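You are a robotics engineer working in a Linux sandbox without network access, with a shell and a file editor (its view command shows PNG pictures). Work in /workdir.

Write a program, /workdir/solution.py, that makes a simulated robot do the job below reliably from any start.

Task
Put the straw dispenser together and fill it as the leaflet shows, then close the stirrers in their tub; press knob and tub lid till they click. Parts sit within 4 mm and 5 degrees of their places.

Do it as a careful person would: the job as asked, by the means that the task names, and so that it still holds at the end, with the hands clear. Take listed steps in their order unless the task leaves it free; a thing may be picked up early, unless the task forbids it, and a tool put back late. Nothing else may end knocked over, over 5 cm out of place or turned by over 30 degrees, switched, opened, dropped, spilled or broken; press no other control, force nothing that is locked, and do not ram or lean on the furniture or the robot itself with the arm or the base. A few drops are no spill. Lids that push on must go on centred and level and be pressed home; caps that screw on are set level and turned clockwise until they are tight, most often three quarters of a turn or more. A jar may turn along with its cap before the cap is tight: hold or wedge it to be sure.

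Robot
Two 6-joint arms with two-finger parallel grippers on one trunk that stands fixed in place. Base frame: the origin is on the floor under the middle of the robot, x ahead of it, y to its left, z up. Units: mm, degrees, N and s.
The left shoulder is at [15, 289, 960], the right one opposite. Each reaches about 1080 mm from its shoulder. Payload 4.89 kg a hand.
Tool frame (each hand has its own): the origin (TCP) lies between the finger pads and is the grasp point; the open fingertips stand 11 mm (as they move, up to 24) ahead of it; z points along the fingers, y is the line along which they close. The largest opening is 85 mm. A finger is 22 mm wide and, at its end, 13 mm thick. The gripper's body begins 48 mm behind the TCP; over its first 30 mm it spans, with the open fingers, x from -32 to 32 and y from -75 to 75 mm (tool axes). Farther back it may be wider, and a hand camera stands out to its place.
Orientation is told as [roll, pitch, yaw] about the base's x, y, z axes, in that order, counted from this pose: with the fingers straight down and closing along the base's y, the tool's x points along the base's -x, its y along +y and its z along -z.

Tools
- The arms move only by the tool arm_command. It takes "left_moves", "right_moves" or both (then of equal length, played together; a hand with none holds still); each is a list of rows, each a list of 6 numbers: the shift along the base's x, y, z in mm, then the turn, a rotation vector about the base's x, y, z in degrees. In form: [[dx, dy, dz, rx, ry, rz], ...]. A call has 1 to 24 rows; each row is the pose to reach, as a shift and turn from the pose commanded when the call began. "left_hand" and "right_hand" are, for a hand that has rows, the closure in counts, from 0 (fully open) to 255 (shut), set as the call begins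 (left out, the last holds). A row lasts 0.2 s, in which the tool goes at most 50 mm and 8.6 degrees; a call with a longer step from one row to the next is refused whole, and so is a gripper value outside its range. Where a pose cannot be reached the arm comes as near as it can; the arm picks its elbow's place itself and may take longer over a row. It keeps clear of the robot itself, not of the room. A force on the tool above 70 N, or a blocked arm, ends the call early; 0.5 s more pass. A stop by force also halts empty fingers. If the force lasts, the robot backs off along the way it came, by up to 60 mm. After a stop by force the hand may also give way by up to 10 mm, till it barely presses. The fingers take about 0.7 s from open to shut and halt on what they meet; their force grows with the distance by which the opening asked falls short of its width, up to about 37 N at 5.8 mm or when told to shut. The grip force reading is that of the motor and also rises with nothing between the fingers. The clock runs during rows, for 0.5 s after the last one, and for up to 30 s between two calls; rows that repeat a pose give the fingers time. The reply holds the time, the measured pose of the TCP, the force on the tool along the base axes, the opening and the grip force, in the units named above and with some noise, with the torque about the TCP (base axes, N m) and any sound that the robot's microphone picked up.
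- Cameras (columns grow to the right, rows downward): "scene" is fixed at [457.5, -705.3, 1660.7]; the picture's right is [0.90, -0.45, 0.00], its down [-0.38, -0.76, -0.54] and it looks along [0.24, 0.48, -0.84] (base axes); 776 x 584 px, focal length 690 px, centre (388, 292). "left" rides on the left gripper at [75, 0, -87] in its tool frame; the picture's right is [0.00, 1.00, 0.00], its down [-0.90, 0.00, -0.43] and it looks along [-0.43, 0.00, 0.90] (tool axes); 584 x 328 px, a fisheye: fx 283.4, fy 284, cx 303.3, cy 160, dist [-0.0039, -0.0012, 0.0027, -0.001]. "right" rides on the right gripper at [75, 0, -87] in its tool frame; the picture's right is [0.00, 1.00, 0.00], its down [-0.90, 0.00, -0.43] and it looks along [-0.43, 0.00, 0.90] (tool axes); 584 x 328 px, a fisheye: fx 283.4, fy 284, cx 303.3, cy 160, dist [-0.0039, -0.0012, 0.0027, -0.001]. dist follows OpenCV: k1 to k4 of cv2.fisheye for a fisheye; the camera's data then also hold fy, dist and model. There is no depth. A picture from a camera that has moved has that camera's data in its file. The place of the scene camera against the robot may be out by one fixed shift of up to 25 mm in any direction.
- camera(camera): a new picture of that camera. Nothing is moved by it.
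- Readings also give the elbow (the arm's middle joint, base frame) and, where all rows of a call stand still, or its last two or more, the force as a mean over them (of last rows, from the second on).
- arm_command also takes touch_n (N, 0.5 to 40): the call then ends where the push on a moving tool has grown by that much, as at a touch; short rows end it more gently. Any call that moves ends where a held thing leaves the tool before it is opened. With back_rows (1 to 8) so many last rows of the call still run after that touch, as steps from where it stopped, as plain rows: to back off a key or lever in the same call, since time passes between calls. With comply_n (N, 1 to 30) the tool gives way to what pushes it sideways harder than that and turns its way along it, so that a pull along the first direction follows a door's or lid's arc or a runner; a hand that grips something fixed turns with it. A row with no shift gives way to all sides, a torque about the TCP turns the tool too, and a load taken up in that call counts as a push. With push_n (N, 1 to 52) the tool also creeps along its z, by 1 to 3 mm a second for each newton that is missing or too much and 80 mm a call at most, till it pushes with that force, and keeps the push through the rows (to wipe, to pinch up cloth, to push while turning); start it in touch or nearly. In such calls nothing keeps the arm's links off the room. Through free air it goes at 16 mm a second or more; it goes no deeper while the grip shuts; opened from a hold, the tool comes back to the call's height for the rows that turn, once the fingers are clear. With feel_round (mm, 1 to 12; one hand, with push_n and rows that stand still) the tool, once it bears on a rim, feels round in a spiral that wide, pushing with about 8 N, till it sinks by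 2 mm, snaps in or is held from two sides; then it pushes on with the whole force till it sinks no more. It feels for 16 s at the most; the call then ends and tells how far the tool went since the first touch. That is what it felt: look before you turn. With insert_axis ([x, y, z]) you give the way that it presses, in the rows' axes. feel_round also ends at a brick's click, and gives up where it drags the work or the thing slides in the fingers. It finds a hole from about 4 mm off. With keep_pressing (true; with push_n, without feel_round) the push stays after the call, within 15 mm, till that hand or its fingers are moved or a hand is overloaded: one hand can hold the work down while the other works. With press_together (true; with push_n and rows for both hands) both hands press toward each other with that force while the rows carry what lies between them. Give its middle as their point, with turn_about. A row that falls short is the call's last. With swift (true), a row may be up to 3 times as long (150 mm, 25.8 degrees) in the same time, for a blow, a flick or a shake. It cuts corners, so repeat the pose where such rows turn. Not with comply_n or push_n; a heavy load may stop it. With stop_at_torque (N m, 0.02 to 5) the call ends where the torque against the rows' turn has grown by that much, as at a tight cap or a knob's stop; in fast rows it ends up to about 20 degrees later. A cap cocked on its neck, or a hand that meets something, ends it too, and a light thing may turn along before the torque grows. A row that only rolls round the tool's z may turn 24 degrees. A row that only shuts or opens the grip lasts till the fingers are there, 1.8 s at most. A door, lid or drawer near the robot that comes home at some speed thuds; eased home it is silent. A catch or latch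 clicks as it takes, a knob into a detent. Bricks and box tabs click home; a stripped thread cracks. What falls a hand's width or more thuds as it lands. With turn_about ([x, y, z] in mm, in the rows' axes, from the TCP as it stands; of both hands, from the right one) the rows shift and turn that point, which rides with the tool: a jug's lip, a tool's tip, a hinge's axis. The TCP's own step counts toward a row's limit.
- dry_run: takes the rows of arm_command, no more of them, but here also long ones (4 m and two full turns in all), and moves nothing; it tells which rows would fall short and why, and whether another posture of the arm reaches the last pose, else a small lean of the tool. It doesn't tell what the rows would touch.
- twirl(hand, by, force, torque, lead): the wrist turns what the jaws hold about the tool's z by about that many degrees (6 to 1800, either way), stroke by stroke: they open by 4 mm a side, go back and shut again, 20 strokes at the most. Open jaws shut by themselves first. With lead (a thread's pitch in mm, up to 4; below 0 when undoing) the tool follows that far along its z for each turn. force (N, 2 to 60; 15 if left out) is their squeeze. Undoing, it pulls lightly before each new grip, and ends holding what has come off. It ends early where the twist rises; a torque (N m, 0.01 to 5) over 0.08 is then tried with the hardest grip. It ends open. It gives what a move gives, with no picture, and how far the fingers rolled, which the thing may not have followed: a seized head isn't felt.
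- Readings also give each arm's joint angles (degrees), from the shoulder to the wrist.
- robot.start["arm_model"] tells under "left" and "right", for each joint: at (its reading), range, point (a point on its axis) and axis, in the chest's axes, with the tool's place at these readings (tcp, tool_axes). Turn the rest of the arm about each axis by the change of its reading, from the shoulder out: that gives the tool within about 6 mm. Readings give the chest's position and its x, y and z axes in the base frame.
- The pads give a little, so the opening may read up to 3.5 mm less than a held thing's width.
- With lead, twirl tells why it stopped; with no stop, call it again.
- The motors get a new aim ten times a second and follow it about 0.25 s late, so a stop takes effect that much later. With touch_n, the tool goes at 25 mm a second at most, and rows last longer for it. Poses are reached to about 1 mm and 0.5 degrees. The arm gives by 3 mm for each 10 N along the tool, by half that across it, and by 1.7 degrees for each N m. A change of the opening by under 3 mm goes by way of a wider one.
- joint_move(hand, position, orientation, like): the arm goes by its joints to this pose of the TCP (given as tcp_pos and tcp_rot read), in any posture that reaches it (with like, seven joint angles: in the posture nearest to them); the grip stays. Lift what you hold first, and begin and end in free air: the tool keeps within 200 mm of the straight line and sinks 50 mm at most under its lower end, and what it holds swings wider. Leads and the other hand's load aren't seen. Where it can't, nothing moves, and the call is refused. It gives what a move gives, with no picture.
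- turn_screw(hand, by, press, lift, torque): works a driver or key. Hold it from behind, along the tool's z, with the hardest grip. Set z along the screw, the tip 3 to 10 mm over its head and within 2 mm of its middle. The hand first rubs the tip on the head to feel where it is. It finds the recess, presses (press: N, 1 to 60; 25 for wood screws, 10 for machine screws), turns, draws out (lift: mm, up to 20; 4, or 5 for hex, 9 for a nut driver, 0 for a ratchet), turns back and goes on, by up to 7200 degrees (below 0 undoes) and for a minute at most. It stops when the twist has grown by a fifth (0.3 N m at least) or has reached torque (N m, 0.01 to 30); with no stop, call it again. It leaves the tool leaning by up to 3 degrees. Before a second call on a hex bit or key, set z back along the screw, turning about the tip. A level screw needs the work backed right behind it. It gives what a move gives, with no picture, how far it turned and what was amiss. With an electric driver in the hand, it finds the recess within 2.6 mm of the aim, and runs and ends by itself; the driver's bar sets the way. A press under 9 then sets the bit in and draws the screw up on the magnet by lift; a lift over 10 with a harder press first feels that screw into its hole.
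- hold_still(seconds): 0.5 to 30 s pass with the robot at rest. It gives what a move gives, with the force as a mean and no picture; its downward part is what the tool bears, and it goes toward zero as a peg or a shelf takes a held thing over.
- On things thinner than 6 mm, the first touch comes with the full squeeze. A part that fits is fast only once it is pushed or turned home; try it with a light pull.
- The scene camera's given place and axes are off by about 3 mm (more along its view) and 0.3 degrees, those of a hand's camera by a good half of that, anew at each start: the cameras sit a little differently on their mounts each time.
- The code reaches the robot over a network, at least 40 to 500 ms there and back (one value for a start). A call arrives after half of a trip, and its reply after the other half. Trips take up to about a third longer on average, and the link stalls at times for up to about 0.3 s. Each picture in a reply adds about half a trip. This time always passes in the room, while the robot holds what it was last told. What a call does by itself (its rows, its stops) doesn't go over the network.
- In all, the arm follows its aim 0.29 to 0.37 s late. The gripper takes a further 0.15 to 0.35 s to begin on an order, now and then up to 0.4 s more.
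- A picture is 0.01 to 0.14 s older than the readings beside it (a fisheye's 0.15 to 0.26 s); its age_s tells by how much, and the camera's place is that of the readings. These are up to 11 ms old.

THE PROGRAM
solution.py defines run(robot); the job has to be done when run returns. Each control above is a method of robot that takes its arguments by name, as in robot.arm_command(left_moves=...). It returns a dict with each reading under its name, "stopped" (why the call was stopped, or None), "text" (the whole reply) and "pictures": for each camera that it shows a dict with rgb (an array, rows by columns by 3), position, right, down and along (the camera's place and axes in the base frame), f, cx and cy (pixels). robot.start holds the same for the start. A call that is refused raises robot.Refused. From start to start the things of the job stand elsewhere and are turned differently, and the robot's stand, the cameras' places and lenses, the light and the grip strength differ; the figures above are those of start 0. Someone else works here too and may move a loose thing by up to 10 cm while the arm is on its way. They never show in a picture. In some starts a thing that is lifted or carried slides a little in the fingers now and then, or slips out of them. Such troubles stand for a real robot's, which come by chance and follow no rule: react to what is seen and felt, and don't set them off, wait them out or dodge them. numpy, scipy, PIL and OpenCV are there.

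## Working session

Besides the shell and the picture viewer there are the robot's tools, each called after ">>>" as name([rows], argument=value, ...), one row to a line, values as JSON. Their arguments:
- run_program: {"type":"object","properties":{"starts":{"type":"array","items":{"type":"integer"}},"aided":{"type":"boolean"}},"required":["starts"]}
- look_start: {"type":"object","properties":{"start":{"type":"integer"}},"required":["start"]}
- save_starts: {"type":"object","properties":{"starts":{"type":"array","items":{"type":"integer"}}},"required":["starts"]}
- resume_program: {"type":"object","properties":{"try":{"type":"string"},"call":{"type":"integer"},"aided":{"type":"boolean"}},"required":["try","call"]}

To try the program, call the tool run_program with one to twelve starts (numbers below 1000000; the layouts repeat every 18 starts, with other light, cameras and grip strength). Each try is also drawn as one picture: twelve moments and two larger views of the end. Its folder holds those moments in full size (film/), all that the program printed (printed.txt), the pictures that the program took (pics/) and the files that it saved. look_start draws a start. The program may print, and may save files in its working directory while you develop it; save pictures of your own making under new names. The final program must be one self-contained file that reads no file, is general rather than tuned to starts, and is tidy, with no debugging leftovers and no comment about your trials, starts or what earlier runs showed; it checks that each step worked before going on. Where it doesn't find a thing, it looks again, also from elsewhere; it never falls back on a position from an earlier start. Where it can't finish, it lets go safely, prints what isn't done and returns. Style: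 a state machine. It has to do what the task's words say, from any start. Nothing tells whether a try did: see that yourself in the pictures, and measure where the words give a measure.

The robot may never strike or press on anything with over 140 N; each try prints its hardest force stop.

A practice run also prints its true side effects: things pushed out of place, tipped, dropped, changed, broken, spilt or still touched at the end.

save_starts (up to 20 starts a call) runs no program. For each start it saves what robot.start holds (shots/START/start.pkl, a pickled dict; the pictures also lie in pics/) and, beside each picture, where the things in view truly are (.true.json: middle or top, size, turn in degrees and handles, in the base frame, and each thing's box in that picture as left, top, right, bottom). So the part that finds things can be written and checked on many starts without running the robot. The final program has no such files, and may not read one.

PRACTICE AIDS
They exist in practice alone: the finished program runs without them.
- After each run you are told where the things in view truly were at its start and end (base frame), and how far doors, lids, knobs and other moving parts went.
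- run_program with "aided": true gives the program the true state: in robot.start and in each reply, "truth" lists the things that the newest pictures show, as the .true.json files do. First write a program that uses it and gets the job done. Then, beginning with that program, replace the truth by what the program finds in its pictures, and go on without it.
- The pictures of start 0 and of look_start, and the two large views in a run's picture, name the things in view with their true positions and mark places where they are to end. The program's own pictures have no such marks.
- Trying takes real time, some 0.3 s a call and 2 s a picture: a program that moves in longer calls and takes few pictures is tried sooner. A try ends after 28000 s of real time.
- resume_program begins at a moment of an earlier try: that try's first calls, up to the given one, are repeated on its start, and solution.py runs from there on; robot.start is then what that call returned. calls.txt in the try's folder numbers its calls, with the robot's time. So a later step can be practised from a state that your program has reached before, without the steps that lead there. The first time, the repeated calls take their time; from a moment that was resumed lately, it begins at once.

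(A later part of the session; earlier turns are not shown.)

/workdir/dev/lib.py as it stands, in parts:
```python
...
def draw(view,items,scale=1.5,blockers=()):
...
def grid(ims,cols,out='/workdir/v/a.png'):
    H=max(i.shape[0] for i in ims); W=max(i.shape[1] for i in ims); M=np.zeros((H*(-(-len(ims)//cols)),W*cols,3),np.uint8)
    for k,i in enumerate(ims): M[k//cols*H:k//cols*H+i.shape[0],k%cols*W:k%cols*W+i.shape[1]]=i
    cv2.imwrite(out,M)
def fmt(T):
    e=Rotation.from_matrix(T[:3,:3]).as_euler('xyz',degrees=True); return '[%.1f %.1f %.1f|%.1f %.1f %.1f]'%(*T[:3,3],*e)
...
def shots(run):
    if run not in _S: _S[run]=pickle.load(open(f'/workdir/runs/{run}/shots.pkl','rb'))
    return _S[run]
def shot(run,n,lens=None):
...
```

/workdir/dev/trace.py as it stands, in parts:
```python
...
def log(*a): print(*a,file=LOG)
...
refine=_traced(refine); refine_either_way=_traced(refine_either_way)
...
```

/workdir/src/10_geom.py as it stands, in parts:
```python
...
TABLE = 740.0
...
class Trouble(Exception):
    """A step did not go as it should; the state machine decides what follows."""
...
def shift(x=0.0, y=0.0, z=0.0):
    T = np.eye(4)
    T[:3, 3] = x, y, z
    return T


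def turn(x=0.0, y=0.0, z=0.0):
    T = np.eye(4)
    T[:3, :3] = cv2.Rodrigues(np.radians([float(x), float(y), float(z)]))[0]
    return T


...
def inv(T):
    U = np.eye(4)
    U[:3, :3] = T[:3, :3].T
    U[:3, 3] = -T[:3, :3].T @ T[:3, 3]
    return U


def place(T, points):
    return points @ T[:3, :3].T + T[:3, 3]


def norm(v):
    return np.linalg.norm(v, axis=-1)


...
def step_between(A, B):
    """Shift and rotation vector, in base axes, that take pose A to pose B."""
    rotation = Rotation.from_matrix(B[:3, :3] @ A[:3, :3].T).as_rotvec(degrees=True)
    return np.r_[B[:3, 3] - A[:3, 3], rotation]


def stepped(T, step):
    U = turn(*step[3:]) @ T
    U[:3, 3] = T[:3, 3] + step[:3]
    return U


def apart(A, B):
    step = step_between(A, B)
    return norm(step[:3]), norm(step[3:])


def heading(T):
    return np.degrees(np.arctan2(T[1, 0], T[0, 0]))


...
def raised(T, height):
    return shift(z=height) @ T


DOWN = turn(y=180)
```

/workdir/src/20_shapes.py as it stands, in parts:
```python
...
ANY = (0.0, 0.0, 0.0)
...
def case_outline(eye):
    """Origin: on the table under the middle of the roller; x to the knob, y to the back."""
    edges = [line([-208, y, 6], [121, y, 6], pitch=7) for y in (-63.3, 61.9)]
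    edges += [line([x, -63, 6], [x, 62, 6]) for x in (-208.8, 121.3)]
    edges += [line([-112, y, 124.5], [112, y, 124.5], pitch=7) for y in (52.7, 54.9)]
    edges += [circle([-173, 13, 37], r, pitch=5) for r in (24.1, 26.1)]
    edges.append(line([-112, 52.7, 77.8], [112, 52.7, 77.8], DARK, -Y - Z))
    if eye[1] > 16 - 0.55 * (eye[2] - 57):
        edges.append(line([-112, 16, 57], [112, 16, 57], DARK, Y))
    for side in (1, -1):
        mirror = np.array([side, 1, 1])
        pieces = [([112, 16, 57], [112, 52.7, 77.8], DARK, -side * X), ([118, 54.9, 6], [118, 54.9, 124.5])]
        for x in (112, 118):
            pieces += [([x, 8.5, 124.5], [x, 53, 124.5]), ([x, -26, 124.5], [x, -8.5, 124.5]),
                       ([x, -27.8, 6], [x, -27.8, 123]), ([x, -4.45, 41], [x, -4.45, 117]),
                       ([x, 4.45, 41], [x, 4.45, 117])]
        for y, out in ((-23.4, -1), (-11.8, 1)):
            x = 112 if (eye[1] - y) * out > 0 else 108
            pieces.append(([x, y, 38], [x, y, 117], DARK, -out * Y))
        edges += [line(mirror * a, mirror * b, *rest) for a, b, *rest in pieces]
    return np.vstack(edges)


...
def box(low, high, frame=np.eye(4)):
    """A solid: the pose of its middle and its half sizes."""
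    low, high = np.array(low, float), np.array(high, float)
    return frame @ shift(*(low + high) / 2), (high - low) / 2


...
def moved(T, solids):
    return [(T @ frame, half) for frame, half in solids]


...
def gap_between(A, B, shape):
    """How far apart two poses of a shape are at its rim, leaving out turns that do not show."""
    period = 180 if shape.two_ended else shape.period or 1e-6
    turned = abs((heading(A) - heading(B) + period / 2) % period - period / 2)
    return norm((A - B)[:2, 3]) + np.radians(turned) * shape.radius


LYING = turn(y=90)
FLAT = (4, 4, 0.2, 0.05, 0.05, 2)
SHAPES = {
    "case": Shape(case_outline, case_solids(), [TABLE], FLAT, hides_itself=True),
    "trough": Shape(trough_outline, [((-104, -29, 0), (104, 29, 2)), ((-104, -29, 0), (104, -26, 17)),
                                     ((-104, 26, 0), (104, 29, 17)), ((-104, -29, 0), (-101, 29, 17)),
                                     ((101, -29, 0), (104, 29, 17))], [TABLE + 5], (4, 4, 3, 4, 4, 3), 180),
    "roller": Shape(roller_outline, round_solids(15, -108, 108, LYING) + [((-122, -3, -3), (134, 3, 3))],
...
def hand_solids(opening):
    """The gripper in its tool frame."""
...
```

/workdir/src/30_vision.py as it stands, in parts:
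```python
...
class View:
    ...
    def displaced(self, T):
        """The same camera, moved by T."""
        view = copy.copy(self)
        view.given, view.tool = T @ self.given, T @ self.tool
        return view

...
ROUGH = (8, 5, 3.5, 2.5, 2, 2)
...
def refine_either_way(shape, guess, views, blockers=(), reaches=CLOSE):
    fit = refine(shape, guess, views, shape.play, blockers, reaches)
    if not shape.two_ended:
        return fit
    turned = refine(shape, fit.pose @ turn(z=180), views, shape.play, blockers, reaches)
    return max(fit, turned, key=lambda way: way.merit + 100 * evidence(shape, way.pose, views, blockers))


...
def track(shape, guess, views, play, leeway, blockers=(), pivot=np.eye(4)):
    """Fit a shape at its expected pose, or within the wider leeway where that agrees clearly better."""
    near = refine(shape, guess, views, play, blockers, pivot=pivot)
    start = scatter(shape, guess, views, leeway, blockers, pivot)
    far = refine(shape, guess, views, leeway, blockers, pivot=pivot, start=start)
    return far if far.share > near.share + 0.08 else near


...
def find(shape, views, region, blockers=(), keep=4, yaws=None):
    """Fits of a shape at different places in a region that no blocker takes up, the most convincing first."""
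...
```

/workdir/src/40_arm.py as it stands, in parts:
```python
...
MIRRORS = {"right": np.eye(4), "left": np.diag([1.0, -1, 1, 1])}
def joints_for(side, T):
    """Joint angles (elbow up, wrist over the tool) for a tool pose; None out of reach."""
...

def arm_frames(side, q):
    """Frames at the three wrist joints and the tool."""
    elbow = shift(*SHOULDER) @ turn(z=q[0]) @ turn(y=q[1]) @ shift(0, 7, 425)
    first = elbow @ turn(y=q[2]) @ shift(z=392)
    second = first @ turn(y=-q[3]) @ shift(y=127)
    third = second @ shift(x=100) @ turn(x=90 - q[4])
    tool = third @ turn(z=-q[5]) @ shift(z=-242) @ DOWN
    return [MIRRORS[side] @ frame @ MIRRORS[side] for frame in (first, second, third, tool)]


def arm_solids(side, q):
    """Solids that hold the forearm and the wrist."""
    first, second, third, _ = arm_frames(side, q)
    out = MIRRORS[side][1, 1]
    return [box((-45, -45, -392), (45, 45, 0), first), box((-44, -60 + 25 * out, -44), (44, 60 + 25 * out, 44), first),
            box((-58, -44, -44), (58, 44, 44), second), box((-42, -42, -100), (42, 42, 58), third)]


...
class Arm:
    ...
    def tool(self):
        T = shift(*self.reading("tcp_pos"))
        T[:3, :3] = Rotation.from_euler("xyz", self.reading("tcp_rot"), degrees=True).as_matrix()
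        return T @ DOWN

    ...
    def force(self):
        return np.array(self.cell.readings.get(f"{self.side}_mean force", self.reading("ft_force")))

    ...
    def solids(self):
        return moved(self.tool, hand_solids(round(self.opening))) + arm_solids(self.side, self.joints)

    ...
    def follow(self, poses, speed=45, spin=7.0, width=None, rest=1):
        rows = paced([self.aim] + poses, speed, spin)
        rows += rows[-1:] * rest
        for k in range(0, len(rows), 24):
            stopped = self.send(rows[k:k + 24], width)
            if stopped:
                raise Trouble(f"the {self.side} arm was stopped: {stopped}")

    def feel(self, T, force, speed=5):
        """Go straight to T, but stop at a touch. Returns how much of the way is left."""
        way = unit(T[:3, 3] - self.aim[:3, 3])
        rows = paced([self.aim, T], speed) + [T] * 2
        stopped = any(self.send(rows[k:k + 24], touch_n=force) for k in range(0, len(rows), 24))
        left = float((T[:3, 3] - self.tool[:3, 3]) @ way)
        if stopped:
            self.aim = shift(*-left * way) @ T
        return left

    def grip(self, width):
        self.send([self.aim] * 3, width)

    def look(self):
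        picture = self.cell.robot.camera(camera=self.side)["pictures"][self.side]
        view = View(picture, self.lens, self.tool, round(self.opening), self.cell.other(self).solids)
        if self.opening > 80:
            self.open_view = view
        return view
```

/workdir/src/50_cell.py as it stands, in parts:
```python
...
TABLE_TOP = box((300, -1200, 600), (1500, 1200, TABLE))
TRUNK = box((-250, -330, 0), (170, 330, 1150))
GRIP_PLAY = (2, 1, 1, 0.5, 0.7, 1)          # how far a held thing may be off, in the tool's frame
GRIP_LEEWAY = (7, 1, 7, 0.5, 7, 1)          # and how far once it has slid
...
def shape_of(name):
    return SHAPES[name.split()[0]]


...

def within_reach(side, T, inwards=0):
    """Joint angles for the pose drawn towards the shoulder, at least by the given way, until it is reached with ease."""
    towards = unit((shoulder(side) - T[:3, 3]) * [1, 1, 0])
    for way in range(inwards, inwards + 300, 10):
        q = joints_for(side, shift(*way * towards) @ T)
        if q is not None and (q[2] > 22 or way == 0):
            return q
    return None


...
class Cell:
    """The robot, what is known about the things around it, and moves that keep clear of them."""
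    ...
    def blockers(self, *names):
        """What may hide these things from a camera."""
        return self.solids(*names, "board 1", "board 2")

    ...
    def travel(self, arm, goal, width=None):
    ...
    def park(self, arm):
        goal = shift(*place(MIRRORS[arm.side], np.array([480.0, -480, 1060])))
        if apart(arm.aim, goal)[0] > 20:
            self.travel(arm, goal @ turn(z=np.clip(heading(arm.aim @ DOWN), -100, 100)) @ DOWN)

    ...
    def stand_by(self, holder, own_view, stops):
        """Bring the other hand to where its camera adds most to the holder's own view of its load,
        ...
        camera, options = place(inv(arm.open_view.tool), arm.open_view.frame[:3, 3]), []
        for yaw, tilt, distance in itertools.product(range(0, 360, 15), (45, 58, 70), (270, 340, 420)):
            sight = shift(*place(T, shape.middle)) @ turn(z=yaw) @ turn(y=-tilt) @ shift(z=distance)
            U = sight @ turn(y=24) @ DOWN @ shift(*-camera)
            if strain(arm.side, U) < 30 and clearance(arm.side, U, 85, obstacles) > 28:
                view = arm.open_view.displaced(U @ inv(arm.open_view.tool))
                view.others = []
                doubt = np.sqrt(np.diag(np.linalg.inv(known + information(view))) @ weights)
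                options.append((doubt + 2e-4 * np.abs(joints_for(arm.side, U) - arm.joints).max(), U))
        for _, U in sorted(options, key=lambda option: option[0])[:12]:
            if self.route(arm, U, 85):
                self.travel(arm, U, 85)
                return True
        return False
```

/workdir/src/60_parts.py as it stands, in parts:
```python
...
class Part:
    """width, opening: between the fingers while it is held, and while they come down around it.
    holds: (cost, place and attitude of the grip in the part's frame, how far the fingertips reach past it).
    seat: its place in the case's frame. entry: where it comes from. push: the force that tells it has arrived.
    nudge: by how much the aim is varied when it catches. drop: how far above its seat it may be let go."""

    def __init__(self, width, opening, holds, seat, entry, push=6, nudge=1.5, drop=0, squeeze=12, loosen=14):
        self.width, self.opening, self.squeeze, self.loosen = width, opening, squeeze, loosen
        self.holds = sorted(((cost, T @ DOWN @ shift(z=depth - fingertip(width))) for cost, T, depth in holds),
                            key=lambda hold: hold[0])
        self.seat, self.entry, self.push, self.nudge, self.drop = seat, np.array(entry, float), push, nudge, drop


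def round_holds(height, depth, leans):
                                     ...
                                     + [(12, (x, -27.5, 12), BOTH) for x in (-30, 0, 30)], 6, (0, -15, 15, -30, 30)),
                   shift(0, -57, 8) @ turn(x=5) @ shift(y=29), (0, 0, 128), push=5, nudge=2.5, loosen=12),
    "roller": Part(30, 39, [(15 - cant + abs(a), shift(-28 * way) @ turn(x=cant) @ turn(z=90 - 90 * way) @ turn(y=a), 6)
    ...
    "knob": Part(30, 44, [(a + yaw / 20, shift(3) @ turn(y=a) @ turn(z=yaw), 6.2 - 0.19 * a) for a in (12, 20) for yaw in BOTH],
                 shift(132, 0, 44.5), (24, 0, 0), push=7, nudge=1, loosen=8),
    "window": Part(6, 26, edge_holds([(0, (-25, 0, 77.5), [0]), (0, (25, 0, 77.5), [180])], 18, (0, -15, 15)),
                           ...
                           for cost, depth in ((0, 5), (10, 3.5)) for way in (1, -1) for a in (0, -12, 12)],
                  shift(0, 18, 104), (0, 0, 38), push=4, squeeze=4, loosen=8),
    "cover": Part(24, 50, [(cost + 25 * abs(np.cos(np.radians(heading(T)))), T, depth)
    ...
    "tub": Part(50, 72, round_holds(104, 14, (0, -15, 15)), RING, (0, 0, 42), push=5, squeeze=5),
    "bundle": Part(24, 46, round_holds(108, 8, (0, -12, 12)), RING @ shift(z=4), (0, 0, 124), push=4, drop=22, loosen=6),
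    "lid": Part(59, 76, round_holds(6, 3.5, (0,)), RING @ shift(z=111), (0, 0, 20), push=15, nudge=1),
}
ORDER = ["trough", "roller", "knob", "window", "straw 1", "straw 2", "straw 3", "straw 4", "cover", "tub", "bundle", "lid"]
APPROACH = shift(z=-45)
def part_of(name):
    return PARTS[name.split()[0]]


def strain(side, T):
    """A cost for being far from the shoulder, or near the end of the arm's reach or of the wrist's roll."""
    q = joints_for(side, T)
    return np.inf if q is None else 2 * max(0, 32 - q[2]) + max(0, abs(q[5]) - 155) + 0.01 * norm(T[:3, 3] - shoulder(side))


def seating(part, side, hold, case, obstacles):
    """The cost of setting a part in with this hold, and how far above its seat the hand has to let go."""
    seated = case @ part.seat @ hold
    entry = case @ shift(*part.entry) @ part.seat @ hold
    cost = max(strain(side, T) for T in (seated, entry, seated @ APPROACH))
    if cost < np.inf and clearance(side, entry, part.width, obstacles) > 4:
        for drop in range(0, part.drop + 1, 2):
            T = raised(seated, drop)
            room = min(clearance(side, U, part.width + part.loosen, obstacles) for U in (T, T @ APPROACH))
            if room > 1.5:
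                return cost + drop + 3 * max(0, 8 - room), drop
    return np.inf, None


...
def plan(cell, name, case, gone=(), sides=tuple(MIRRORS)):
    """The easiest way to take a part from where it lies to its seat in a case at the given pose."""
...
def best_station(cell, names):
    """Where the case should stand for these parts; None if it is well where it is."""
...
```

```bash
cd /workdir && T=runs/019_start31/trace.txt; sed -n '556,580p' $T | cut -c1-170; echo; sed -n '706,770p' $T | grep -vE "both_views|^== (choose|recover|carry|insert)|align case" | cut -c1-170
```

```text
    find cover [733.9 239.4 746.9|-1.0 0.0 81.0]0.95
    plan left 19 [-0.0 -0.0 55.6|0.0 -0.0 90.0] 0
== pick cover n287 t685 cpu154
  288 t688 l6 [-212.9 294.6 107.2|-0.4 -1.1 44.8] F[ 0.3 -0.6 -0.5] M[-1 -3  0] o49.9 g0.0
  289 pic left  T-lying [-0.4 -0.6 24. ] yaw 0 tilt 0
    refine@pick cover x1 d[-0.4 0.2 -0.0|0.8 -0.0 -0.1] share 0.94 merit 100
    refine@pick cover x3 d[-0.2 0.1 -0.0|0.6 -0.0 -0.0] share 0.93 merit 300
  290 t690 l2 [-213.1 295.5 107.5|-0.0 -1.8 44.8] F[-0.1  0.4  0.4] M[-1 -2 -2] o49.9 g0.0
  291 t694 l12T [-213.7 296.5 62.6|-0.0 -1.8 44.8] F[-0.4 -0.3  0.5] M[-2  0 -1] o49.9 g0.1
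  292 t696 l3 [-213.7 296.5 62.8|-0.0 -1.8 44.8] F[-0.6  0.4  0.6] M[15 17 12] o24.1 g36.7
  293 t698 l6 [-212.3 298.3 41.3|1.8 -0.0 -45.2] F[-0.5  0.2 -1.1] M[2 1 2] o11.8 g0.0 stopped in row 6 (left hand): the held thing left the tool; the commanded pose is n
!! TROUBLE the left arm was stopped: stopped in row 6 (left hand): the held thing left the tool; the commanded pose is now the measured one
== recover cover n293 t698 cpu154
== arrange cover n293 t698 cpu154
== choose cover n293 t698 cpu155
    plan left 19 [-0.0 -0.0 55.6|0.0 -0.0 90.0] 0
== locate cover n293 t698 cpu155
  295 pic left  T-lying [-1.4 -0.7 25. ] yaw 180 tilt 0
  297 pic left  T-lying [-1.4 -0.7 25. ] yaw 180 tilt 0
    refine_either_way@locate cover x2 d[-1.5 -0.7 1.0|1.1 -0.0 0.1] share 0.97 merit 219
    find cover [734.0 242.1 747.0|-1.1 -0.0 80.9]0.97
    plan left 19 [-0.0 -0.0 55.6|0.0 -0.0 90.0] 0
== pick cover n297 t704 cpu156
  298 t707 l6 [-214.9 298.4 107.4|-0.3 -0.8 44.8] F[-0.5  0.1  1.1] M[5 0 0] o50.5 g0.1
  299 pic left  T-lying [ 0.1  0.5 24. ] yaw 180 tilt 0

    plan left 26 [-0.0 -0.0 21.7|0.0 -0.0 30.0] 0
== pick lid n361 t856 cpu177
  362 t862 l15 [-275.4 89.8 72.5|0.4 -0.6 53.6] F[-0.1 -0.3 -0.2] M[0 0 2] o76.3 g0.0
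  363 pic left  T-lying [ 0.4 -0.7  8.3] yaw -90 tilt 0
    refine@pick lid x1 d[0.0 -0.3 0.1|-0.3 0.1 -0.0] share 0.77 merit 25
    refine@pick lid x3 d[0.0 -0.2 0.1|-0.4 0.0 -0.0] share 0.91 merit 96
  364 t863 l2 [-275.4 89.8 72.6|-0.0 -0.4 53.6] F[ 0.9 -1.   0.9] M[ 0  0 -1] o76.3 g0.1
  365 t867 l12T [-275.3 90.0 27.9|-0.0 -0.4 53.6] F[ 0.4 -0.3  0.9] M[1 1 0] o76.3 g0.1
  366 t869 l3 [-275.2 90.0 28.1|-0.0 -0.4 53.6] F[-0.1 -0.1 -0.1] M[ 3 -2  4] o58.9 g37.1
  367 t871 l6 [-275.5 90.9 42.3|0.2 -0.4 23.6] F[ 0.  -0.1  0.3] M[ 1  2 -2] o58.9 g36.4
  368 t874 l11 [-170.8 11.8 139.5|-0.0 0.2 0.1] F[-0.2 -0.5 -0.1] M[-3  1  1] o58.9 g36.9
== align lid n368 t874 cpu178
  369 pic left  T-inhand [-0.1  0.3  9.1] yaw -59 tilt 1
  370 t879 r15 [-40.7 69.7 233.6|0.1 -46.1 -156.1] F[-0.2 -0.1 -0.5] M[ 2  4 -1] o85.4 g0.1
    find case [562.1 -28.8 740.0|0.0 0.0 126.5]0.32
  371 pic right  T-inhand [0.1 0.2 9. ] yaw -59 tilt 1
    refine@track lid x2 d[-0.4 -0.2 1.3|-0.6 0.6 -0.0] share 0.64 merit 26
    refine@track lid x2 d[-0.5 -0.5 1.5|-0.9 0.9 -0.0] share 0.66 merit 29
  372 t884 l3 [-171.0 12.1 139.8|-0.1 -0.1 0.0] F[ 0.4  0.3 -0.2] M[ 5 -2  0] o58.9 g37.0
    slid [0.2 0.1 -1.3|0.2 0.8 0.0] watched True obs [-40.4 69.9 233.7|0.1 -46.1 -156.2]
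  373 t886 l7T [-171.8 12.8 119.1|0.2 -0.3 0.1] F[-1.5  0.9  8.4] M[ 2 -5 -6] o58.9 g37.0
!! TROUBLE it caught 0.1 mm short of its seat
  374 t888 l6 [-173.1 12.2 139.4|-0.1 -0.1 0.0] F[ 0.4  0.3 -0.3] M[-2  1 -2] o58.9 g36.4
  375 t890 l3 [-171.7 11.6 139.5|-0.1 -0.1 0.0] F[-0.1  1.2  0.4] M[ 0  0 -2] o58.9 g36.7
== align lid n375 t890 cpu181
  376 pic left  T-inhand [0.9 0.9 7.2] yaw -59 tilt 4
    find case [551.0 -13.2 740.0|0.0 0.0 124.8]0.26
  377 pic right  T-inhand [0.9 0.9 7.2] yaw -59 tilt 4
    refine@track lid x2 d[0.0 0.1 -0.4|-1.4 2.5 -0.0] share 0.48 merit 10
    refine@track lid x2 d[-0.3 -0.5 0.1|-2.4 3.8 -0.1] share 0.59 merit 21
  378 t895 l3 [-172.7 12.1 139.5|-0.3 0.1 0.1] F[ 0.  -0.1 -0.1] M[-3 -1 -2] o58.9 g36.2
    slid [-1.1 -0.2 0.0|0.2 4.5 -0.0] watched True obs [-40.5 70.1 233.7|0.1 -46.1 -156.2]
  379 t897 l7T [-170.7 13.1 120.4|0.2 -0.3 0.1] F[-0.5  0.3 10.1] M[ 5 -4  3] o58.9 g36.7
!! TROUBLE it caught 1.4 mm short of its seat
  380 t899 l6 [-172.4 12.2 139.9|0.0 0.0 0.1] F[0.3 0.1 0.6] M[ 0  0 -4] o58.9 g36.6
  381 t901 l3 [-173.8 12.6 140.0|0.0 0.0 0.1] F[-0.7  0.1  0.6] M[ 1 -2 -1] o58.9 g36.8
== align lid n381 t901 cpu184
  382 pic left  T-inhand [0.8 0.4 7.7] yaw -59 tilt 10
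    find case [551.1 -13.1 740.0|-0.0 0.0 123.9]0.28
  383 pic right  T-inhand [0.8 0.4 7.7] yaw -59 tilt 10
    refine@track lid x2 d[-2.5 -1.8 -0.7|-0.3 0.4 -0.0] share 0.28 merit -11
    refine@track lid x2 d[-0.8 -1.2 0.8|-5.4 9.1 -0.3] share 0.52 merit 13
  384 t906 l4 [-174.1 13.0 139.7|0.1 0.0 0.2] F[-0.2 -0.1  0.1] M[-2  0  2] o58.9 g37.0
    slid [-2.5 -0.6 -0.4|0.1 10.5 -0.0] watched True obs [-40.6 70.0 233.7|0.1 -46.1 -156.3]
  385 t908 l7T [-173.8 12.4 118.6|0.1 -0.1 0.1] F[-0.4 -0.   7.6] M[-8  0  0] o58.1 g36.4
!! TROUBLE it caught -0.4 mm short of its seat
  386 t910 l6 [-173.8 12.7 139.9|0.1 0.0 0.2] F[ 0.4  0.8 -0.9] M[-1  2 -4] o58.1 g35.9
  387 t912 l3 [-172.5 13.4 139.9|0.1 0.0 0.2] F[-0.  -0.4  0.4] M[-2  0  1] o58.1 g36.3
== align lid n387 t912 cpu186
```

```bash
cd /workdir && grep -E "refine@gauge|both_views" runs/019_start31/trace.txt | cut -c1-100 | awk '!s[substr($0,1,45)]++' | head -24; cat > dev/q.py <<'E'
exec(open('/workdir/dev/lib.py').read())
run='019_start31'; ims=[]
for n in (93,95):
    v,D=shot(run,n); C=D['poses']['case']; K=shots(run)[93]['tool']@inv(shots(run)[93]['grasp'])
    print(fmt(C),D['mount'])
    hs=moved(shots(run)[93]['tool'],hand_solids(29)) if n==95 else []
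    v.others=hs
    f=refine(SHAPES['case'],C,[v],(1,1,1,.1,.1,.1),pivot=inv(C)@v.frame)
    k=refine(SHAPES['knob'],K,[v],(2,2,2,0,1,1)); print(fmt(inv(C)@f.pose),fmt(inv(K)@k.pose))
    ims.append(draw(v,[(SHAPES['case'],f.pose),(SHAPES['knob'],k.pose)],2.3))
grid(ims,1)
E
python3 dev/q.py
```

```text
    refine@gauge case x3 d[-0.8 0.1 -0.7|0.0 0.0 0.1] share 0.82 merit 546
    refine@gauge case x3 d[-0.2 -0.6 -0.0|0.0 0.0 -0.1] share 0.78 merit 493
    refine@gauge case x3 d[0.6 0.0 1.2|0.0 0.0 0.2] share 0.77 merit 487
    refine@gauge case x3 d[-0.1 -0.4 0.0|0.0 0.0 -0.1] share 0.81 merit 538
    refine@both_views case x1 d[-0.1 -0.6 -1.1|-0.0 0.0 -0.0] share 0.65 merit 76
    refine@both_views case x1 d[0.1 -0.6 -1.3|-0.0 0.0 -0.1] share 0.64 merit 73
    refine@both_views case x1 d[0.2 0.3 -0.5|0.0 0.0 -0.0] share 0.66 merit 73
    refine@both_views case x1 d[0.2 0.0 -0.8|0.0 0.0 0.0] share 0.65 merit 73
    refine@both_views case x1 d[-1.5 -0.6 -0.9|0.0 -0.0 0.0] share 0.86 merit 105
    refine@both_views case x1 d[-1.5 -0.7 -0.8|0.0 -0.0 0.0] share 0.86 merit 104
    refine@both_views case x1 d[-1.5 -0.3 -0.8|0.0 -0.0 0.0] share 0.87 merit 107
    refine@gauge case x3 d[-3.4 1.1 -0.7|0.0 -0.0 -0.2] share 0.77 merit 463
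    refine@gauge case x3 d[-0.0 0.0 -0.2|-0.0 0.0 -0.0] share 0.73 merit 430
    refine@both_views case x1 d[-1.6 -1.0 0.2|0.0 -0.0 0.0] share 0.89 merit 111
    refine@both_views case x1 d[-1.6 -0.8 0.2|0.0 -0.0 0.0] share 0.88 merit 110
    refine@both_views case x1 d[-1.7 -0.8 0.2|0.0 0.0 0.0] share 0.86 merit 106
    refine@both_views case x1 d[-0.5 -0.6 0.5|0.0 0.0 0.0] share 0.84 merit 121
    refine@both_views case x1 d[-0.4 -0.7 0.7|0.0 0.0 0.0] share 0.83 merit 116
    refine@both_views case x1 d[-0.6 -0.5 0.3|0.0 -0.0 0.0] share 0.78 merit 108
    refine@both_views case x1 d[0.2 0.2 1.0|-0.0 0.0 0.1] share 0.76 merit 107
    refine@both_views case x1 d[0.2 0.0 0.9|0.0 0.0 0.0] share 0.73 merit 103
    refine@both_views case x1 d[0.2 -0.2 1.1|-0.0 0.1 0.1] share 0.87 merit 135
    refine@both_views case x1 d[0.1 -0.1 1.0|-0.0 0.0 0.1] share 0.86 merit 135
    refine@both_views case x1 d[0.1 -0.2 0.9|-0.0 0.0 0.0] share 0.85 merit 135
[620.0 -109.4 740.4|0.1 0.0 -53.8] [ 0.19 -0.71  1.62  0.15 -0.05  0.08]
[0.2 -0.4 -0.0|-0.0 0.0 0.0] [0.0 -0.3 -0.8|-0.0 -0.1 0.0]
[619.7 -109.7 740.3|0.1 0.1 -53.7] [ 1.22 -0.62 -1.08 -0.02 -0.22 -0.03]
[-1.4 -0.6 -0.9|-0.0 -0.0 0.0] [-0.3 0.9 -1.0|0.0 -0.4 -0.7]
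```

View /workdir/v/a.png

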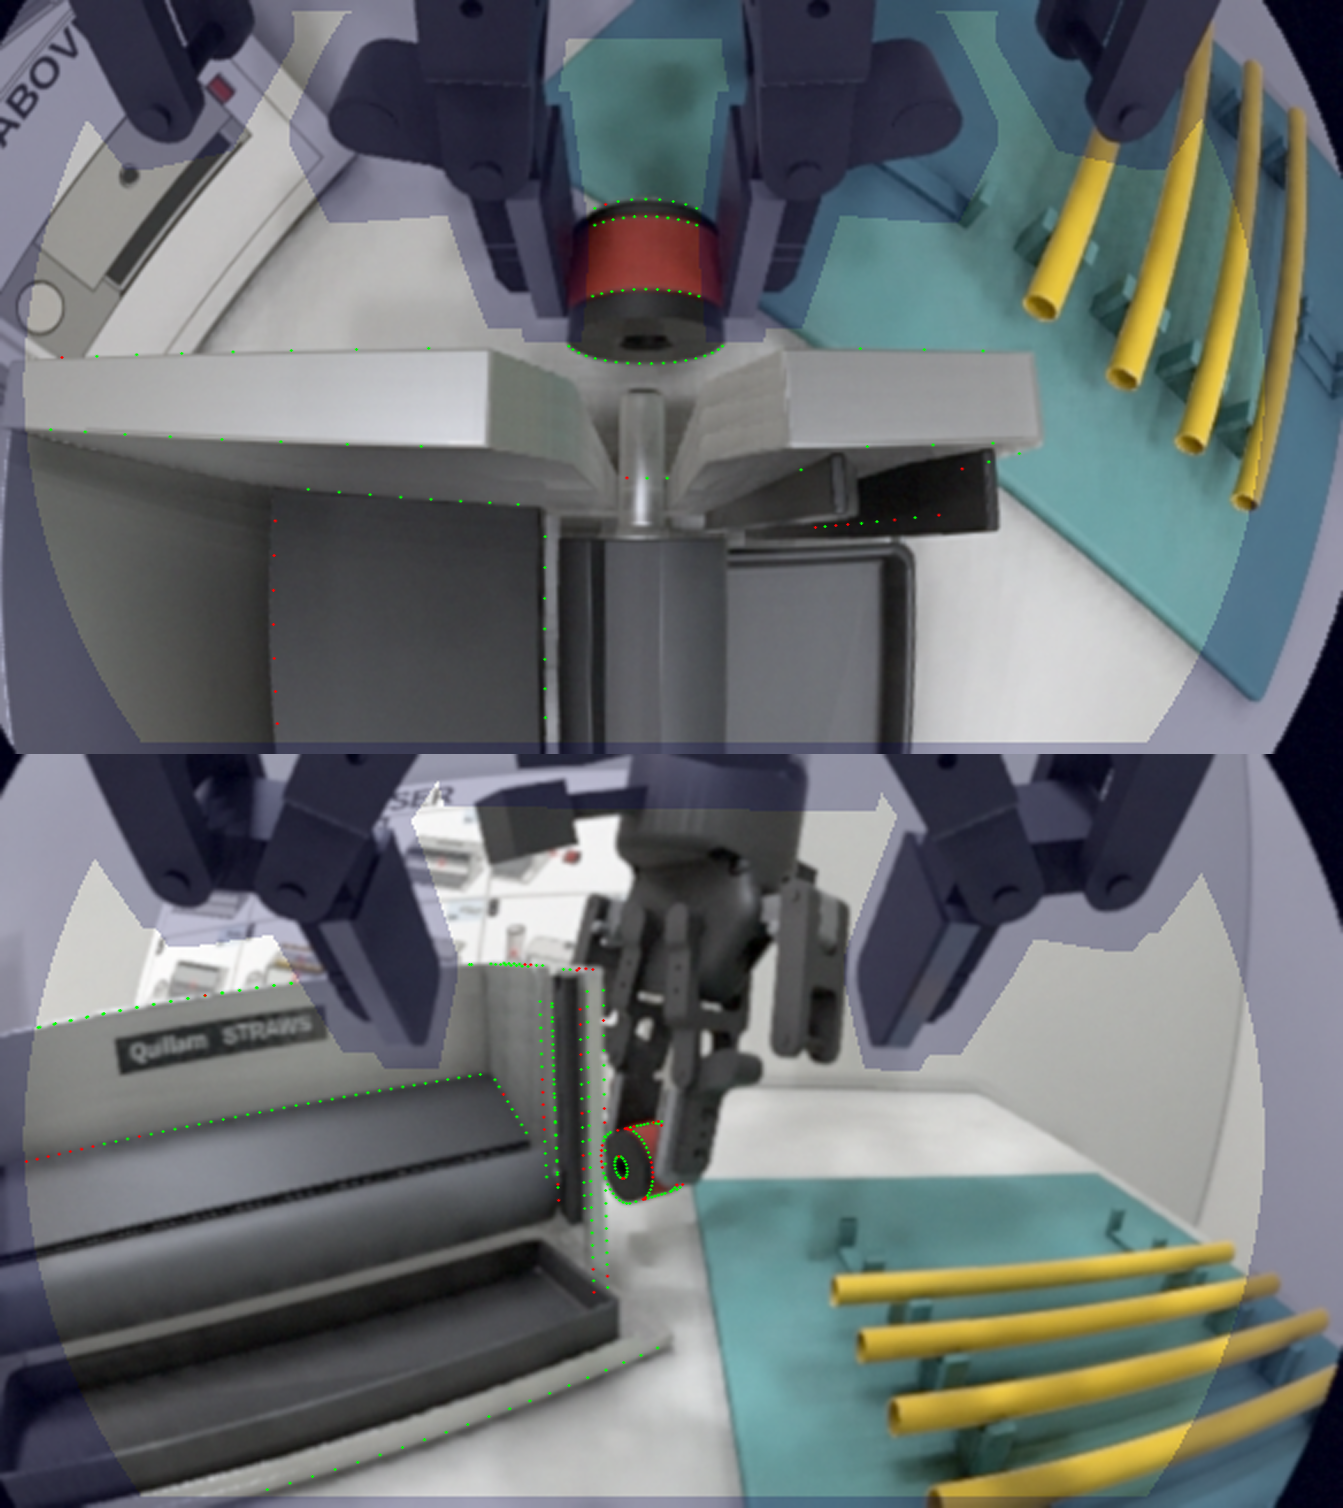

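```bash
cd /workdir && python3 - <<'E'
def sub(f,a,b):
    s=open(f).read(); assert s.count(a)==1,(f,a,s.count(a)); open(f,'w').write(s.replace(a,b))
f='src/20_shapes.py'
sub(f,"FLAT = (4, 4, 0.2, 0.05, 0.05, 2)","FLAT = (4, 4, 0, 0, 0, 2)")
sub(f,"""        for y, out in ((-23.4, -1), (-11.8, 1)):""","""        pieces += [([112, y, 124.5], [118, y, 124.5], ANY, (0, 0, 0), 1.5) for y in (-8.5, 8.5)]
        for y, out in ((-23.4, -1), (-11.8, 1)):""")
f='src/40_arm.py'
sub(f,'''def arm_frames(side, q):
    """Frames at the three wrist joints and the tool."""''','''def arm_frames(side, q):
    """Frames at the elbow, the three wrist joints and the tool."""''')
sub(f,"for frame in (first, second, third, tool)]","for frame in (elbow, first, second, third, tool)]")
sub(f,'''    """Solids that hold the forearm and the wrist."""
    first, second, third, _ = arm_frames(side, q)
    out = MIRRORS[side][1, 1]
    return [box((-45, -45, -392), (45, 45, 0), first), box(''','''    """Solids that hold the upper arm, the forearm and the wrist."""
    elbow, first, second, third, _ = arm_frames(side, q)
    out = MIRRORS[side][1, 1]
    return [box((-58, -115 + 75 * out, -270), (58, 115 + 75 * out, 58), elbow),
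            box((-45, -45, -392), (45, 45, 0), first), box(''')
sub(f,'''    def feel(self''','''    def settle(self, T):
        """Go to a pose close by, and trim the aim if the tool comes to rest well off it."""
        for _ in range(3):
            self.follow([T], 12, rest=2)
            error = step_between(self.tool, T)
            if np.abs(error[:3]).max() < 0.65 and np.abs(error[3:]).max() < 0.4:
                break
            self.aim = stepped(T, -0.6 * error)

    def feel(self''')
f='src/50_cell.py'
sub(f,"TRUNK = box((-250, -330, 0), (170, 330, 1150))","TRUNK = box((-250, -160, 0), (150, 160, 1100))")
sub(f,"options.append((doubt + 2e-4 * np.abs(joints_for(arm.side, U) - arm.joints).max(), U))","options.append((doubt + 0.04 * strain(arm.side, U), U))")
s=open('src/60_parts.py').read()
a=s.index('def strain('); b=s.index('def seating(')
strain=s[a:b]; open('src/60_parts.py','w').write(s[:a]+s[b:])
sub(f,"def within_reach(",strain+"def within_reach(")
f='src/60_parts.py'
sub(f,'''    nudge: by how much the aim is varied when it catches. drop: how far above its seat it may be let go."""

    def __init__(self, width, opening, holds, seat, entry, push=6, nudge=1.5, drop=0, squeeze=12, loosen=14):''','''    nudge: by how much the aim is varied when it catches. drop: how far above its seat it may be let go.
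    rest: where it comes to lie, if not at its seat. slack: how far from there it may be found."""

    def __init__(self, width, opening, holds, seat, entry, push=6, nudge=1.5, drop=0, squeeze=12, loosen=14,
                 rest=None, slack=(4, 4, 4, 5, 5, 5), clicks=False):''')
sub(f,'''        self.seat, self.entry, self.push, self.nudge, self.drop = seat, np.array(entry, float), push, nudge, drop
''','''        self.seat, self.entry, self.push, self.nudge, self.drop = seat, np.array(entry, float), push, nudge, drop
        self.rest, self.slack, self.clicks = seat if rest is None else rest, np.array(slack, float), clicks
''')
sub(f,"(0, 0, 128), push=5, nudge=2.5, loosen=12),","(0, 0, 128), push=5, nudge=2.5, loosen=12,\n                   rest=shift(0, -30.5, 8)),")
sub(f,"shift(132, 0, 44.5), (24, 0, 0), push=7, nudge=1, loosen=8),","shift(132, 0, 46), (24, 0, 0), push=8, nudge=1, loosen=8, rest=shift(131.5, 0, 45), clicks=True),")
sub(f,"push=4, squeeze=4, loosen=8),","push=4, squeeze=4, loosen=8, rest=shift(0, 10, 62),\n                  slack=(14, 36, 20, 5, 8, 12)),")
sub(f,"(0, 0, 20), push=15, nudge=1),","(0, 0, 20), push=28, nudge=1,\n                clicks=True),")
sub(f,"push=4, drop=22, loosen=6),","push=4, drop=22, loosen=6,\n                   slack=(16, 16, 5, 12, 12, 5)),")
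E
cat > src/70_job.py <<'E'


# ---------------------------------------------------------------- the job, as a state machine

LOOKOUTS = {"right": [(520, -130, 0), (720, -130, 0), (800, -380, 20), (740, -380, 0), (520, -380, 0)],
            "left": [(520, 30, 0), (720, 30, 0), (800, 280, 20), (740, 280, 0), (520, 280, 0)]}
BENCH = (430, 1020, -680, 560)
BOARDS = ["board 1", "board 2"]
STRAWS = [name for name in ORDER if name.startswith("straw")]
KITS = [[STRAWS, ["roller"], ["knob"], ["trough"]], [["cover"], ["tub"], ["bundle"], ["lid"], ["window"]]]
CASE_PLAY = (1, 1, 0, 0, 0, 0.3)
CAMERA_PLAY = (1, 1, 1, 0.1, 0.1, 0.1)
NUDGES = [(0, 0), (1, 0), (-1, 0), (0, 1), (0, -1), (2, 0), (-2, 0)]
PATIENCE = 14


def around(T, reach, further=0):
    return T[0, 3] - reach, T[0, 3] + reach + further, T[1, 3] - reach, T[1, 3] + reach


class Astray(Trouble):
    """A thing is not where it was thought to be."""


class Job:
    """Each state does one step, checks it and returns the next state. Trouble leads to recover."""

    def __init__(self, robot):
        self.cell = Cell(robot)
        self.todo = list(ORDER)
        self.arm = self.cell.arms["right"]
        self.plan = None
        self.station = None         # where the case is being moved to
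        self.views = []             # close pictures of the part in turn
        self.watched = False        # whether the other hand stands by with its camera
        self.way_out = []           # poses that lead the hand back into free air
        self.surveyed = False       # whether the table is believed to be as last seen
        self.calibrated = set()
        self.troubles = collections.Counter()
        self.catches = collections.Counter()

    def run(self):
        state = self.survey
        while state:
            try:
                state = state()
            except Trouble as trouble:
                print(f"{self.name}, {state.__name__}: {trouble}")
                self.surveyed &= not isinstance(trouble, Astray)
                self.troubles[self.name] += 1
                state = self.recover if self.troubles[self.name] < PATIENCE else self.give_up

    @property
    def name(self):
        return self.todo[0] if self.todo else "end"

    @property
    def part(self):
        return part_of(self.name)

    @property
    def shape(self):
        return shape_of(self.name)

    @property
    def base(self):
        """The frame in which the seat of the part in turn is given."""
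        return self.station if self.name == "case" else self.cell.poses["case"]

    def aim(self, back=0.0):
        """The tool pose that has the held part at its seat (back=0) or at its entry (back=1)."""
        a, b = self.part.nudge * np.array(NUDGES[self.catches[self.name] % len(NUDGES)])
        nudge = shift(0, b, a) if self.part.entry[0] else shift(a, b, 0)
        return self.base @ shift(*back * self.part.entry) @ nudge @ self.part.seat @ self.arm.grasp

    def holding(self):
        part = self.part
        return max(part.width - 4.5, part.width - part.squeeze + 1, 1) < self.arm.opening < part.width + 2.5

    # ------------------------------------------------------------ finding

    def note(self, names, views, region, yaws=None):
        """Find things that look alike, in their region or else anywhere on the bench."""
        cell, names = self.cell, [name for name in names if name not in self.cell.fitted]
        for where in (region, BENCH) if names else ():
            fits = find(shape_of(names[0]), views, where, cell.blockers(*names), len(names) + 3, yaws)[:len(names)]
            if len(fits) == len(names) and fits[-1].share > 0.45:
                cell.poses.update(zip(names, sorted((fit.pose for fit in fits), key=lambda T: T[0, 3])))
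                return
        if names:
            raise Astray(f"the {names[0].split()[0]} is not to be seen")

    def survey(self):
        """Look over the whole table, from other places each time, and closer where a part was last seen."""
        cell, views, aside = self.cell, [], 35 * self.troubles[self.name] % 90
        for side, lookouts in LOOKOUTS.items():
            arm = cell.arms[side]
            cell.park(cell.other(arm))
            for x, y, tilt in lookouts:
                cell.travel(arm, shift(x - aside, y + aside, 1080) @ turn(y=-tilt) @ DOWN, 85)
                views.append(arm.look())
        if self.name in cell.poses:
            spot = np.r_[cell.poses[self.name][:2, 3], TABLE]
            views += [cell.view(self.arm, spot + offset, 0, 240) for offset in ((-50, -40, 0), (50, 0, 0), (-30, 60, 0))]
        before, cell.poses = cell.poses, {}
        try:
            self.note(BOARDS, views, BENCH)
            cell.poses.update(zip(BOARDS, sorted((cell.poses[name] for name in BOARDS), key=lambda T: T[1, 3])))
            middle = (cell.poses[BOARDS[0]] + cell.poses[BOARDS[1]]) / 2
            self.note(["case"], views, around(middle, 230))
            self.note(["leaflet"], views, around(shift(x=290) @ middle, 170), range(-10, 11))
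            for board, kit in zip(BOARDS, KITS):
                for names in kit:
                    self.note(names, views, around(cell.poses[board], 230, 60))
        finally:
            cell.poses = before | cell.poses
        self.surveyed = True
        return self.arrange

    def confirm(self, name, views, fit, hiders=()):
        """Take over a fit at a thing's known place, unless it is poor or a place near by agrees better with the views."""
        cell, shape = self.cell, shape_of(name)
        for other in find(shape, views, around(fit.pose, 125), cell.blockers(name) + list(hiders), 2)[:1]:
            if other.share > max(fit.share + 0.1, 0.5) and gap_between(other.pose, fit.pose, shape) > 6:
                cell.poses[name] = other.pose
                raise Astray(f"the {name} has moved")
        if fit.share < 0.4:
            raise Astray(f"the {name} is not where it was")
        cell.poses[name] = fit.pose

    def gauge(self, arm):
        """Measure the case from close by, and with it how this hand's camera sits on its mount."""
        cell, shape, case = self.cell, SHAPES["case"], self.cell.poses["case"]
        views = [cell.view(arm, place(case, np.array([x, 0, 70.0])), heading(case) + yaw, 130)
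                 for x, yaw in ((-90, 90), (40, 90), (-30, 0))]
        self.confirm("case", views, refine(shape, case, views, shape.play, cell.blockers("case"), ROUGH))
        cell.poses["case"] = refine(shape, cell.poses["case"], views, shape.play, cell.blockers("case"),
                                    calibrate=arm.side not in self.calibrated).pose
        self.calibrated.add(arm.side)

    def case_views(self, view, hiders=()):
        """Measure the case in the hand's own view and in the other hand's, and make both agree about it."""
        cell, shape = self.cell, SHAPES["case"]
        views = [view] + ([cell.other(self.arm).look()] if self.watched else [])
        blockers = cell.blockers("case") + list(hiders)
        self.confirm("case", views, refine(shape, cell.poses["case"], views, CASE_PLAY, blockers, ROUGH), hiders)
        case = cell.poses["case"]
        fits = [refine(shape, case, [view], CAMERA_PLAY, blockers, pivot=inv(case) @ view.frame) for view in views]
        return [view.displaced(case @ inv(fit.pose)) for view, fit in zip(views, fits)]

    # ------------------------------------------------------------ one part after the other

    def arrange(self):
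        """Move the case first if a hand could not get at every seat."""
        self.todo = [name for name in self.todo if name != "case"]
        self.station = best_station(self.cell, self.todo) if "cover" in self.todo else None
        if self.station is not None:
            self.todo.insert(0, "case")
        return self.choose

    def choose(self):
        if not self.todo:
            return self.finish
        self.plan = plan(self.cell, self.name, self.base, self.cell.fitted if self.name == "case" else ())
        if self.plan.side is None:
            raise Astray("no hand can take it to its seat")
        self.arm = self.cell.arms[self.plan.side]
        for arm in (self.cell.other(self.arm), self.arm):
            if arm.side not in self.calibrated:
                self.gauge(arm)
                return self.choose
        return self.locate

    def locate(self):
        cell, T = self.cell, self.cell.poses[self.name]
        top = place(T, self.shape.middle * [1, 1, 1.7])
        self.views = [cell.view(self.arm, top, heading(T) + 90, 110, aside) for aside in (-30, 30)]
        self.confirm(self.name, self.views, refine_either_way(self.shape, T, self.views, cell.blockers(self.name), ROUGH))
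        side = self.arm.side
        self.choose()
        return self.pick if self.arm.side == side else self.locate

    def pick(self):
        cell, arm, part, (_, _, T, hold, _) = self.cell, self.arm, self.part, self.plan
        cell.travel(arm, T @ hold @ APPROACH, part.opening)
        view, blockers = arm.look(), cell.blockers(self.name)
        if refine(self.shape, T, [view], self.shape.play / 4, blockers).share < 0.35:
            raise Astray("it is not where it was")
        T = refine(self.shape, T, self.views + [view], self.shape.play, blockers).pose
        arm.settle(T @ hold @ APPROACH)
        self.way_out = [arm.aim]
        if arm.feel(T @ hold, 6) > 2:
            raise Astray("the fingers met something on the way down")
        arm.grip(part.width - part.squeeze)
        if not self.holding():
            raise Astray(f"the fingers closed to {arm.opening:.1f} mm")
        off = (inv(T @ hold) @ arm.tool)[:3, 3]
        arm.load, arm.grasp = self.name, hold @ shift(off[0], 0, off[2])
        del cell.poses[self.name]
        self.way_out = []
        arm.follow([raised(arm.aim, 18 if self.name == "case" else 35)], 8)
        return self.carry

    def carry(self):
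        if apart(self.arm.aim, self.aim(back=1))[0] > 10:
            self.cell.park(self.cell.other(self.arm))
            self.watched = False
            self.cell.travel(self.arm, self.aim(back=1))
        if not self.holding():
            raise Astray("it has left the fingers")
        return self.insert if self.name == "case" else self.align

    def align(self):
        """Measure the case, and how the part sits in the fingers."""
        cell, arm = self.cell, self.arm
        view = arm.look()
        self.watched = self.watched or cell.stand_by(arm, view, [self.aim(back=0.5), self.aim()])
        views = self.case_views(view, moved(arm.held, self.shape.solids))
        fit = track(self.shape, arm.held, views, GRIP_PLAY, GRIP_LEEWAY, cell.blockers(), arm.grasp)
        if fit.share < 0.3:
            raise Trouble("it is not to be seen in the fingers")
        arm.grasp = inv(fit.pose) @ arm.tool
        arm.settle(self.aim(back=1))
        return self.insert

    def insert(self):
        cell, arm, part = self.cell, self.arm, self.part
        self.way_out, clicks = [self.aim(back=1)], cell.clicks
        beyond = 0 if self.plan.drop or self.name in STRAWS else 2 + 0.35 * part.push
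        goal = raised(self.aim(back=-beyond / norm(part.entry)), self.plan.drop)
        short = arm.feel(goal, part.push) - beyond
        if not self.holding():
            raise Astray("it has left the fingers")
        if short > 3 or part.clicks and cell.clicks == clicks:
            self.catches[self.name] += 1
            raise Trouble(f"it caught {short:.1f} mm short of its seat" if short > 3 else "it did not click")
        return self.release

    def release(self):
        cell, arm, part = self.cell, self.arm, self.part
        if arm.force[2] > 4:
            arm.follow([arm.tool @ shift(z=-0.5)], 5)
        arm.grip(part.width + part.loosen)
        cell.poses[self.name], arm.load, self.way_out = arm.held, None, [arm.aim @ APPROACH]
        if self.name == "trough":
            front = -self.base[:3, 1]
            arm.feel(shift(*10 * front) @ arm.aim, 2.5, 1.5)
            arm.follow([shift(*-4 * front) @ arm.aim], 5)
        arm.follow([arm.aim @ APPROACH], 10, rest=2)
        self.way_out = []
        return self.check

    def check(self):
        """See that the part lies at its place; if it is seen elsewhere, it is taken up again."""
        cell, arm, name, part = self.cell, self.arm, self.name, self.part
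        if name == "case":
            cell.poses[name] = shift(*cell.poses[name][:2, 3], TABLE) @ turn(z=heading(cell.poses[name]))
            self.todo.pop(0)
            self.gauge(arm)
            return self.choose
        views = self.case_views(arm.look())
        rest, freedom = cell.poses["case"] @ part.rest, self.shape.play > 0
        for yaw in (None, 90, 0):
            if yaw is not None:
                views.append(cell.view(arm, place(rest, self.shape.middle * [1, 1, 2]), heading(rest) + yaw, 150))
            fit = track(self.shape, rest, views, 0.3 * part.slack * freedom, part.slack * freedom, cell.blockers(name))
            seated = np.all(np.abs(step_between(np.eye(4), inv(rest) @ fit.pose)) < part.slack)
            log("check", name, fmt(inv(rest) @ fit.pose), round(fit.share, 2))
            if seated and fit.share > 0.3:
                break
        if not part.clicks and not (seated and fit.share > 0.3):
            cell.poses[name] = fit.pose
            raise Trouble("it does not lie at its place") if fit.share > 0.45 else Astray("it is not to be seen at its place")
        del cell.poses[name]
        cell.fitted[self.todo.pop(0)] = part.rest
        return self.choose

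    # ------------------------------------------------------------ trouble and the end

    def recover(self):
        cell, arm = self.cell, self.arm
        if arm.load and not self.holding():
            cell.poses[arm.load], arm.load, self.surveyed = self.plan.pose, None, False
        if self.way_out:
            if not arm.load:
                arm.grip(self.part.opening if self.name in cell.poses else arm.opening)
            way, self.way_out = self.way_out, []
            arm.follow(way, 8, rest=2)
        if arm.load:
            if not self.surveyed and arm.load != "case":
                self.watched = False
                self.gauge(cell.other(arm))
                cell.park(cell.other(arm))
                self.surveyed = True
            return self.carry
        if not self.todo:
            return None
        return self.choose if self.surveyed else self.survey

    def finish(self):
        for arm in (self.cell.other(self.arm), self.arm):
            self.cell.park(arm)
        print("The dispenser is put together and filled, and the stirrer tub is closed.")

    def give_up(self):
        print("Not done:", ", ".join(self.todo))


def run(robot):
    Job(robot).run()
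E
python3 - <<'E'
f='/workdir/src/50_cell.py'; s=open(f).read()
s=s.replace('''        """What may hide these things from a camera."""
        return self.solids(*names, "board 1", "board 2")''','''        """What may hide these things from a camera."""
        return self.solids(*names, "board 1", "board 2")''')
open(f,'w').write(s)
E
sed -n '/^def find/,$p' src/30_vision.py | head -8; grep -n "mean" runs/019_start31/calls.txt | head -2; python3 - <<'E'
exec(open('/workdir/dev/lib.py').read())
q=np.array([19.0, 18.0, 81.6, 99.6, 90.0, 19.0]); print(arm_frames('left',q*[-1,1,1,1,1,-1])[-1][:3,3], arm_frames('left',q)[-1][:3,3],[ (f[:3,3],h) for f,h in arm_solids('left',q)][:2], arm_frames('left',q)[0][:3,3])
q=np.array([-4.4, -6.4, 108.0, 101.6, 90.0, -4.4]); print(arm_frames('right',q)[-1][:3,3],[ (f[:3,3],h) for f,h in arm_solids('right',q)][:2], arm_frames('right',q)[0][:3,3])
E
```

```text
def find(shape, views, region, blockers=(), keep=4, yaws=None):
    """Fits of a shape at different places in a region that no blocker takes up, the most convincing first."""
    fits = []
    for level in shape.levels:
        for score, T in search(shape, views, level, region, yaws=yaws, keep=keep, cell=2.5 if shape.radius < 150 else 4):
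            fit = refine_either_way(shape, T, views, blockers, ROUGH)
            if not blockers or gap(moved(fit.pose, shape.solids), blockers) > -6:
                fits.append((fit.share + 0.7 * score, fit))
[ 687.81  494.45 1056.83] [ 600.56   92.15 1056.83] [(array([ 126.51,  310.37, 1263.39]), array([ 58., 115., 164.])), (array([ 364.62,  307.71, 1331.51]), array([ 45.,  45., 196.]))] [ 181.9   370.62 1364.2 ]
[ 505.61 -319.89 1061.53] [(array([  30.84, -335.51, 1277.01]), array([ 58., 115., 164.])), (array([ 204.73, -424.12, 1342.94]), array([ 45.,  45., 196.]))] [  13.3  -409.39 1382.35]
```

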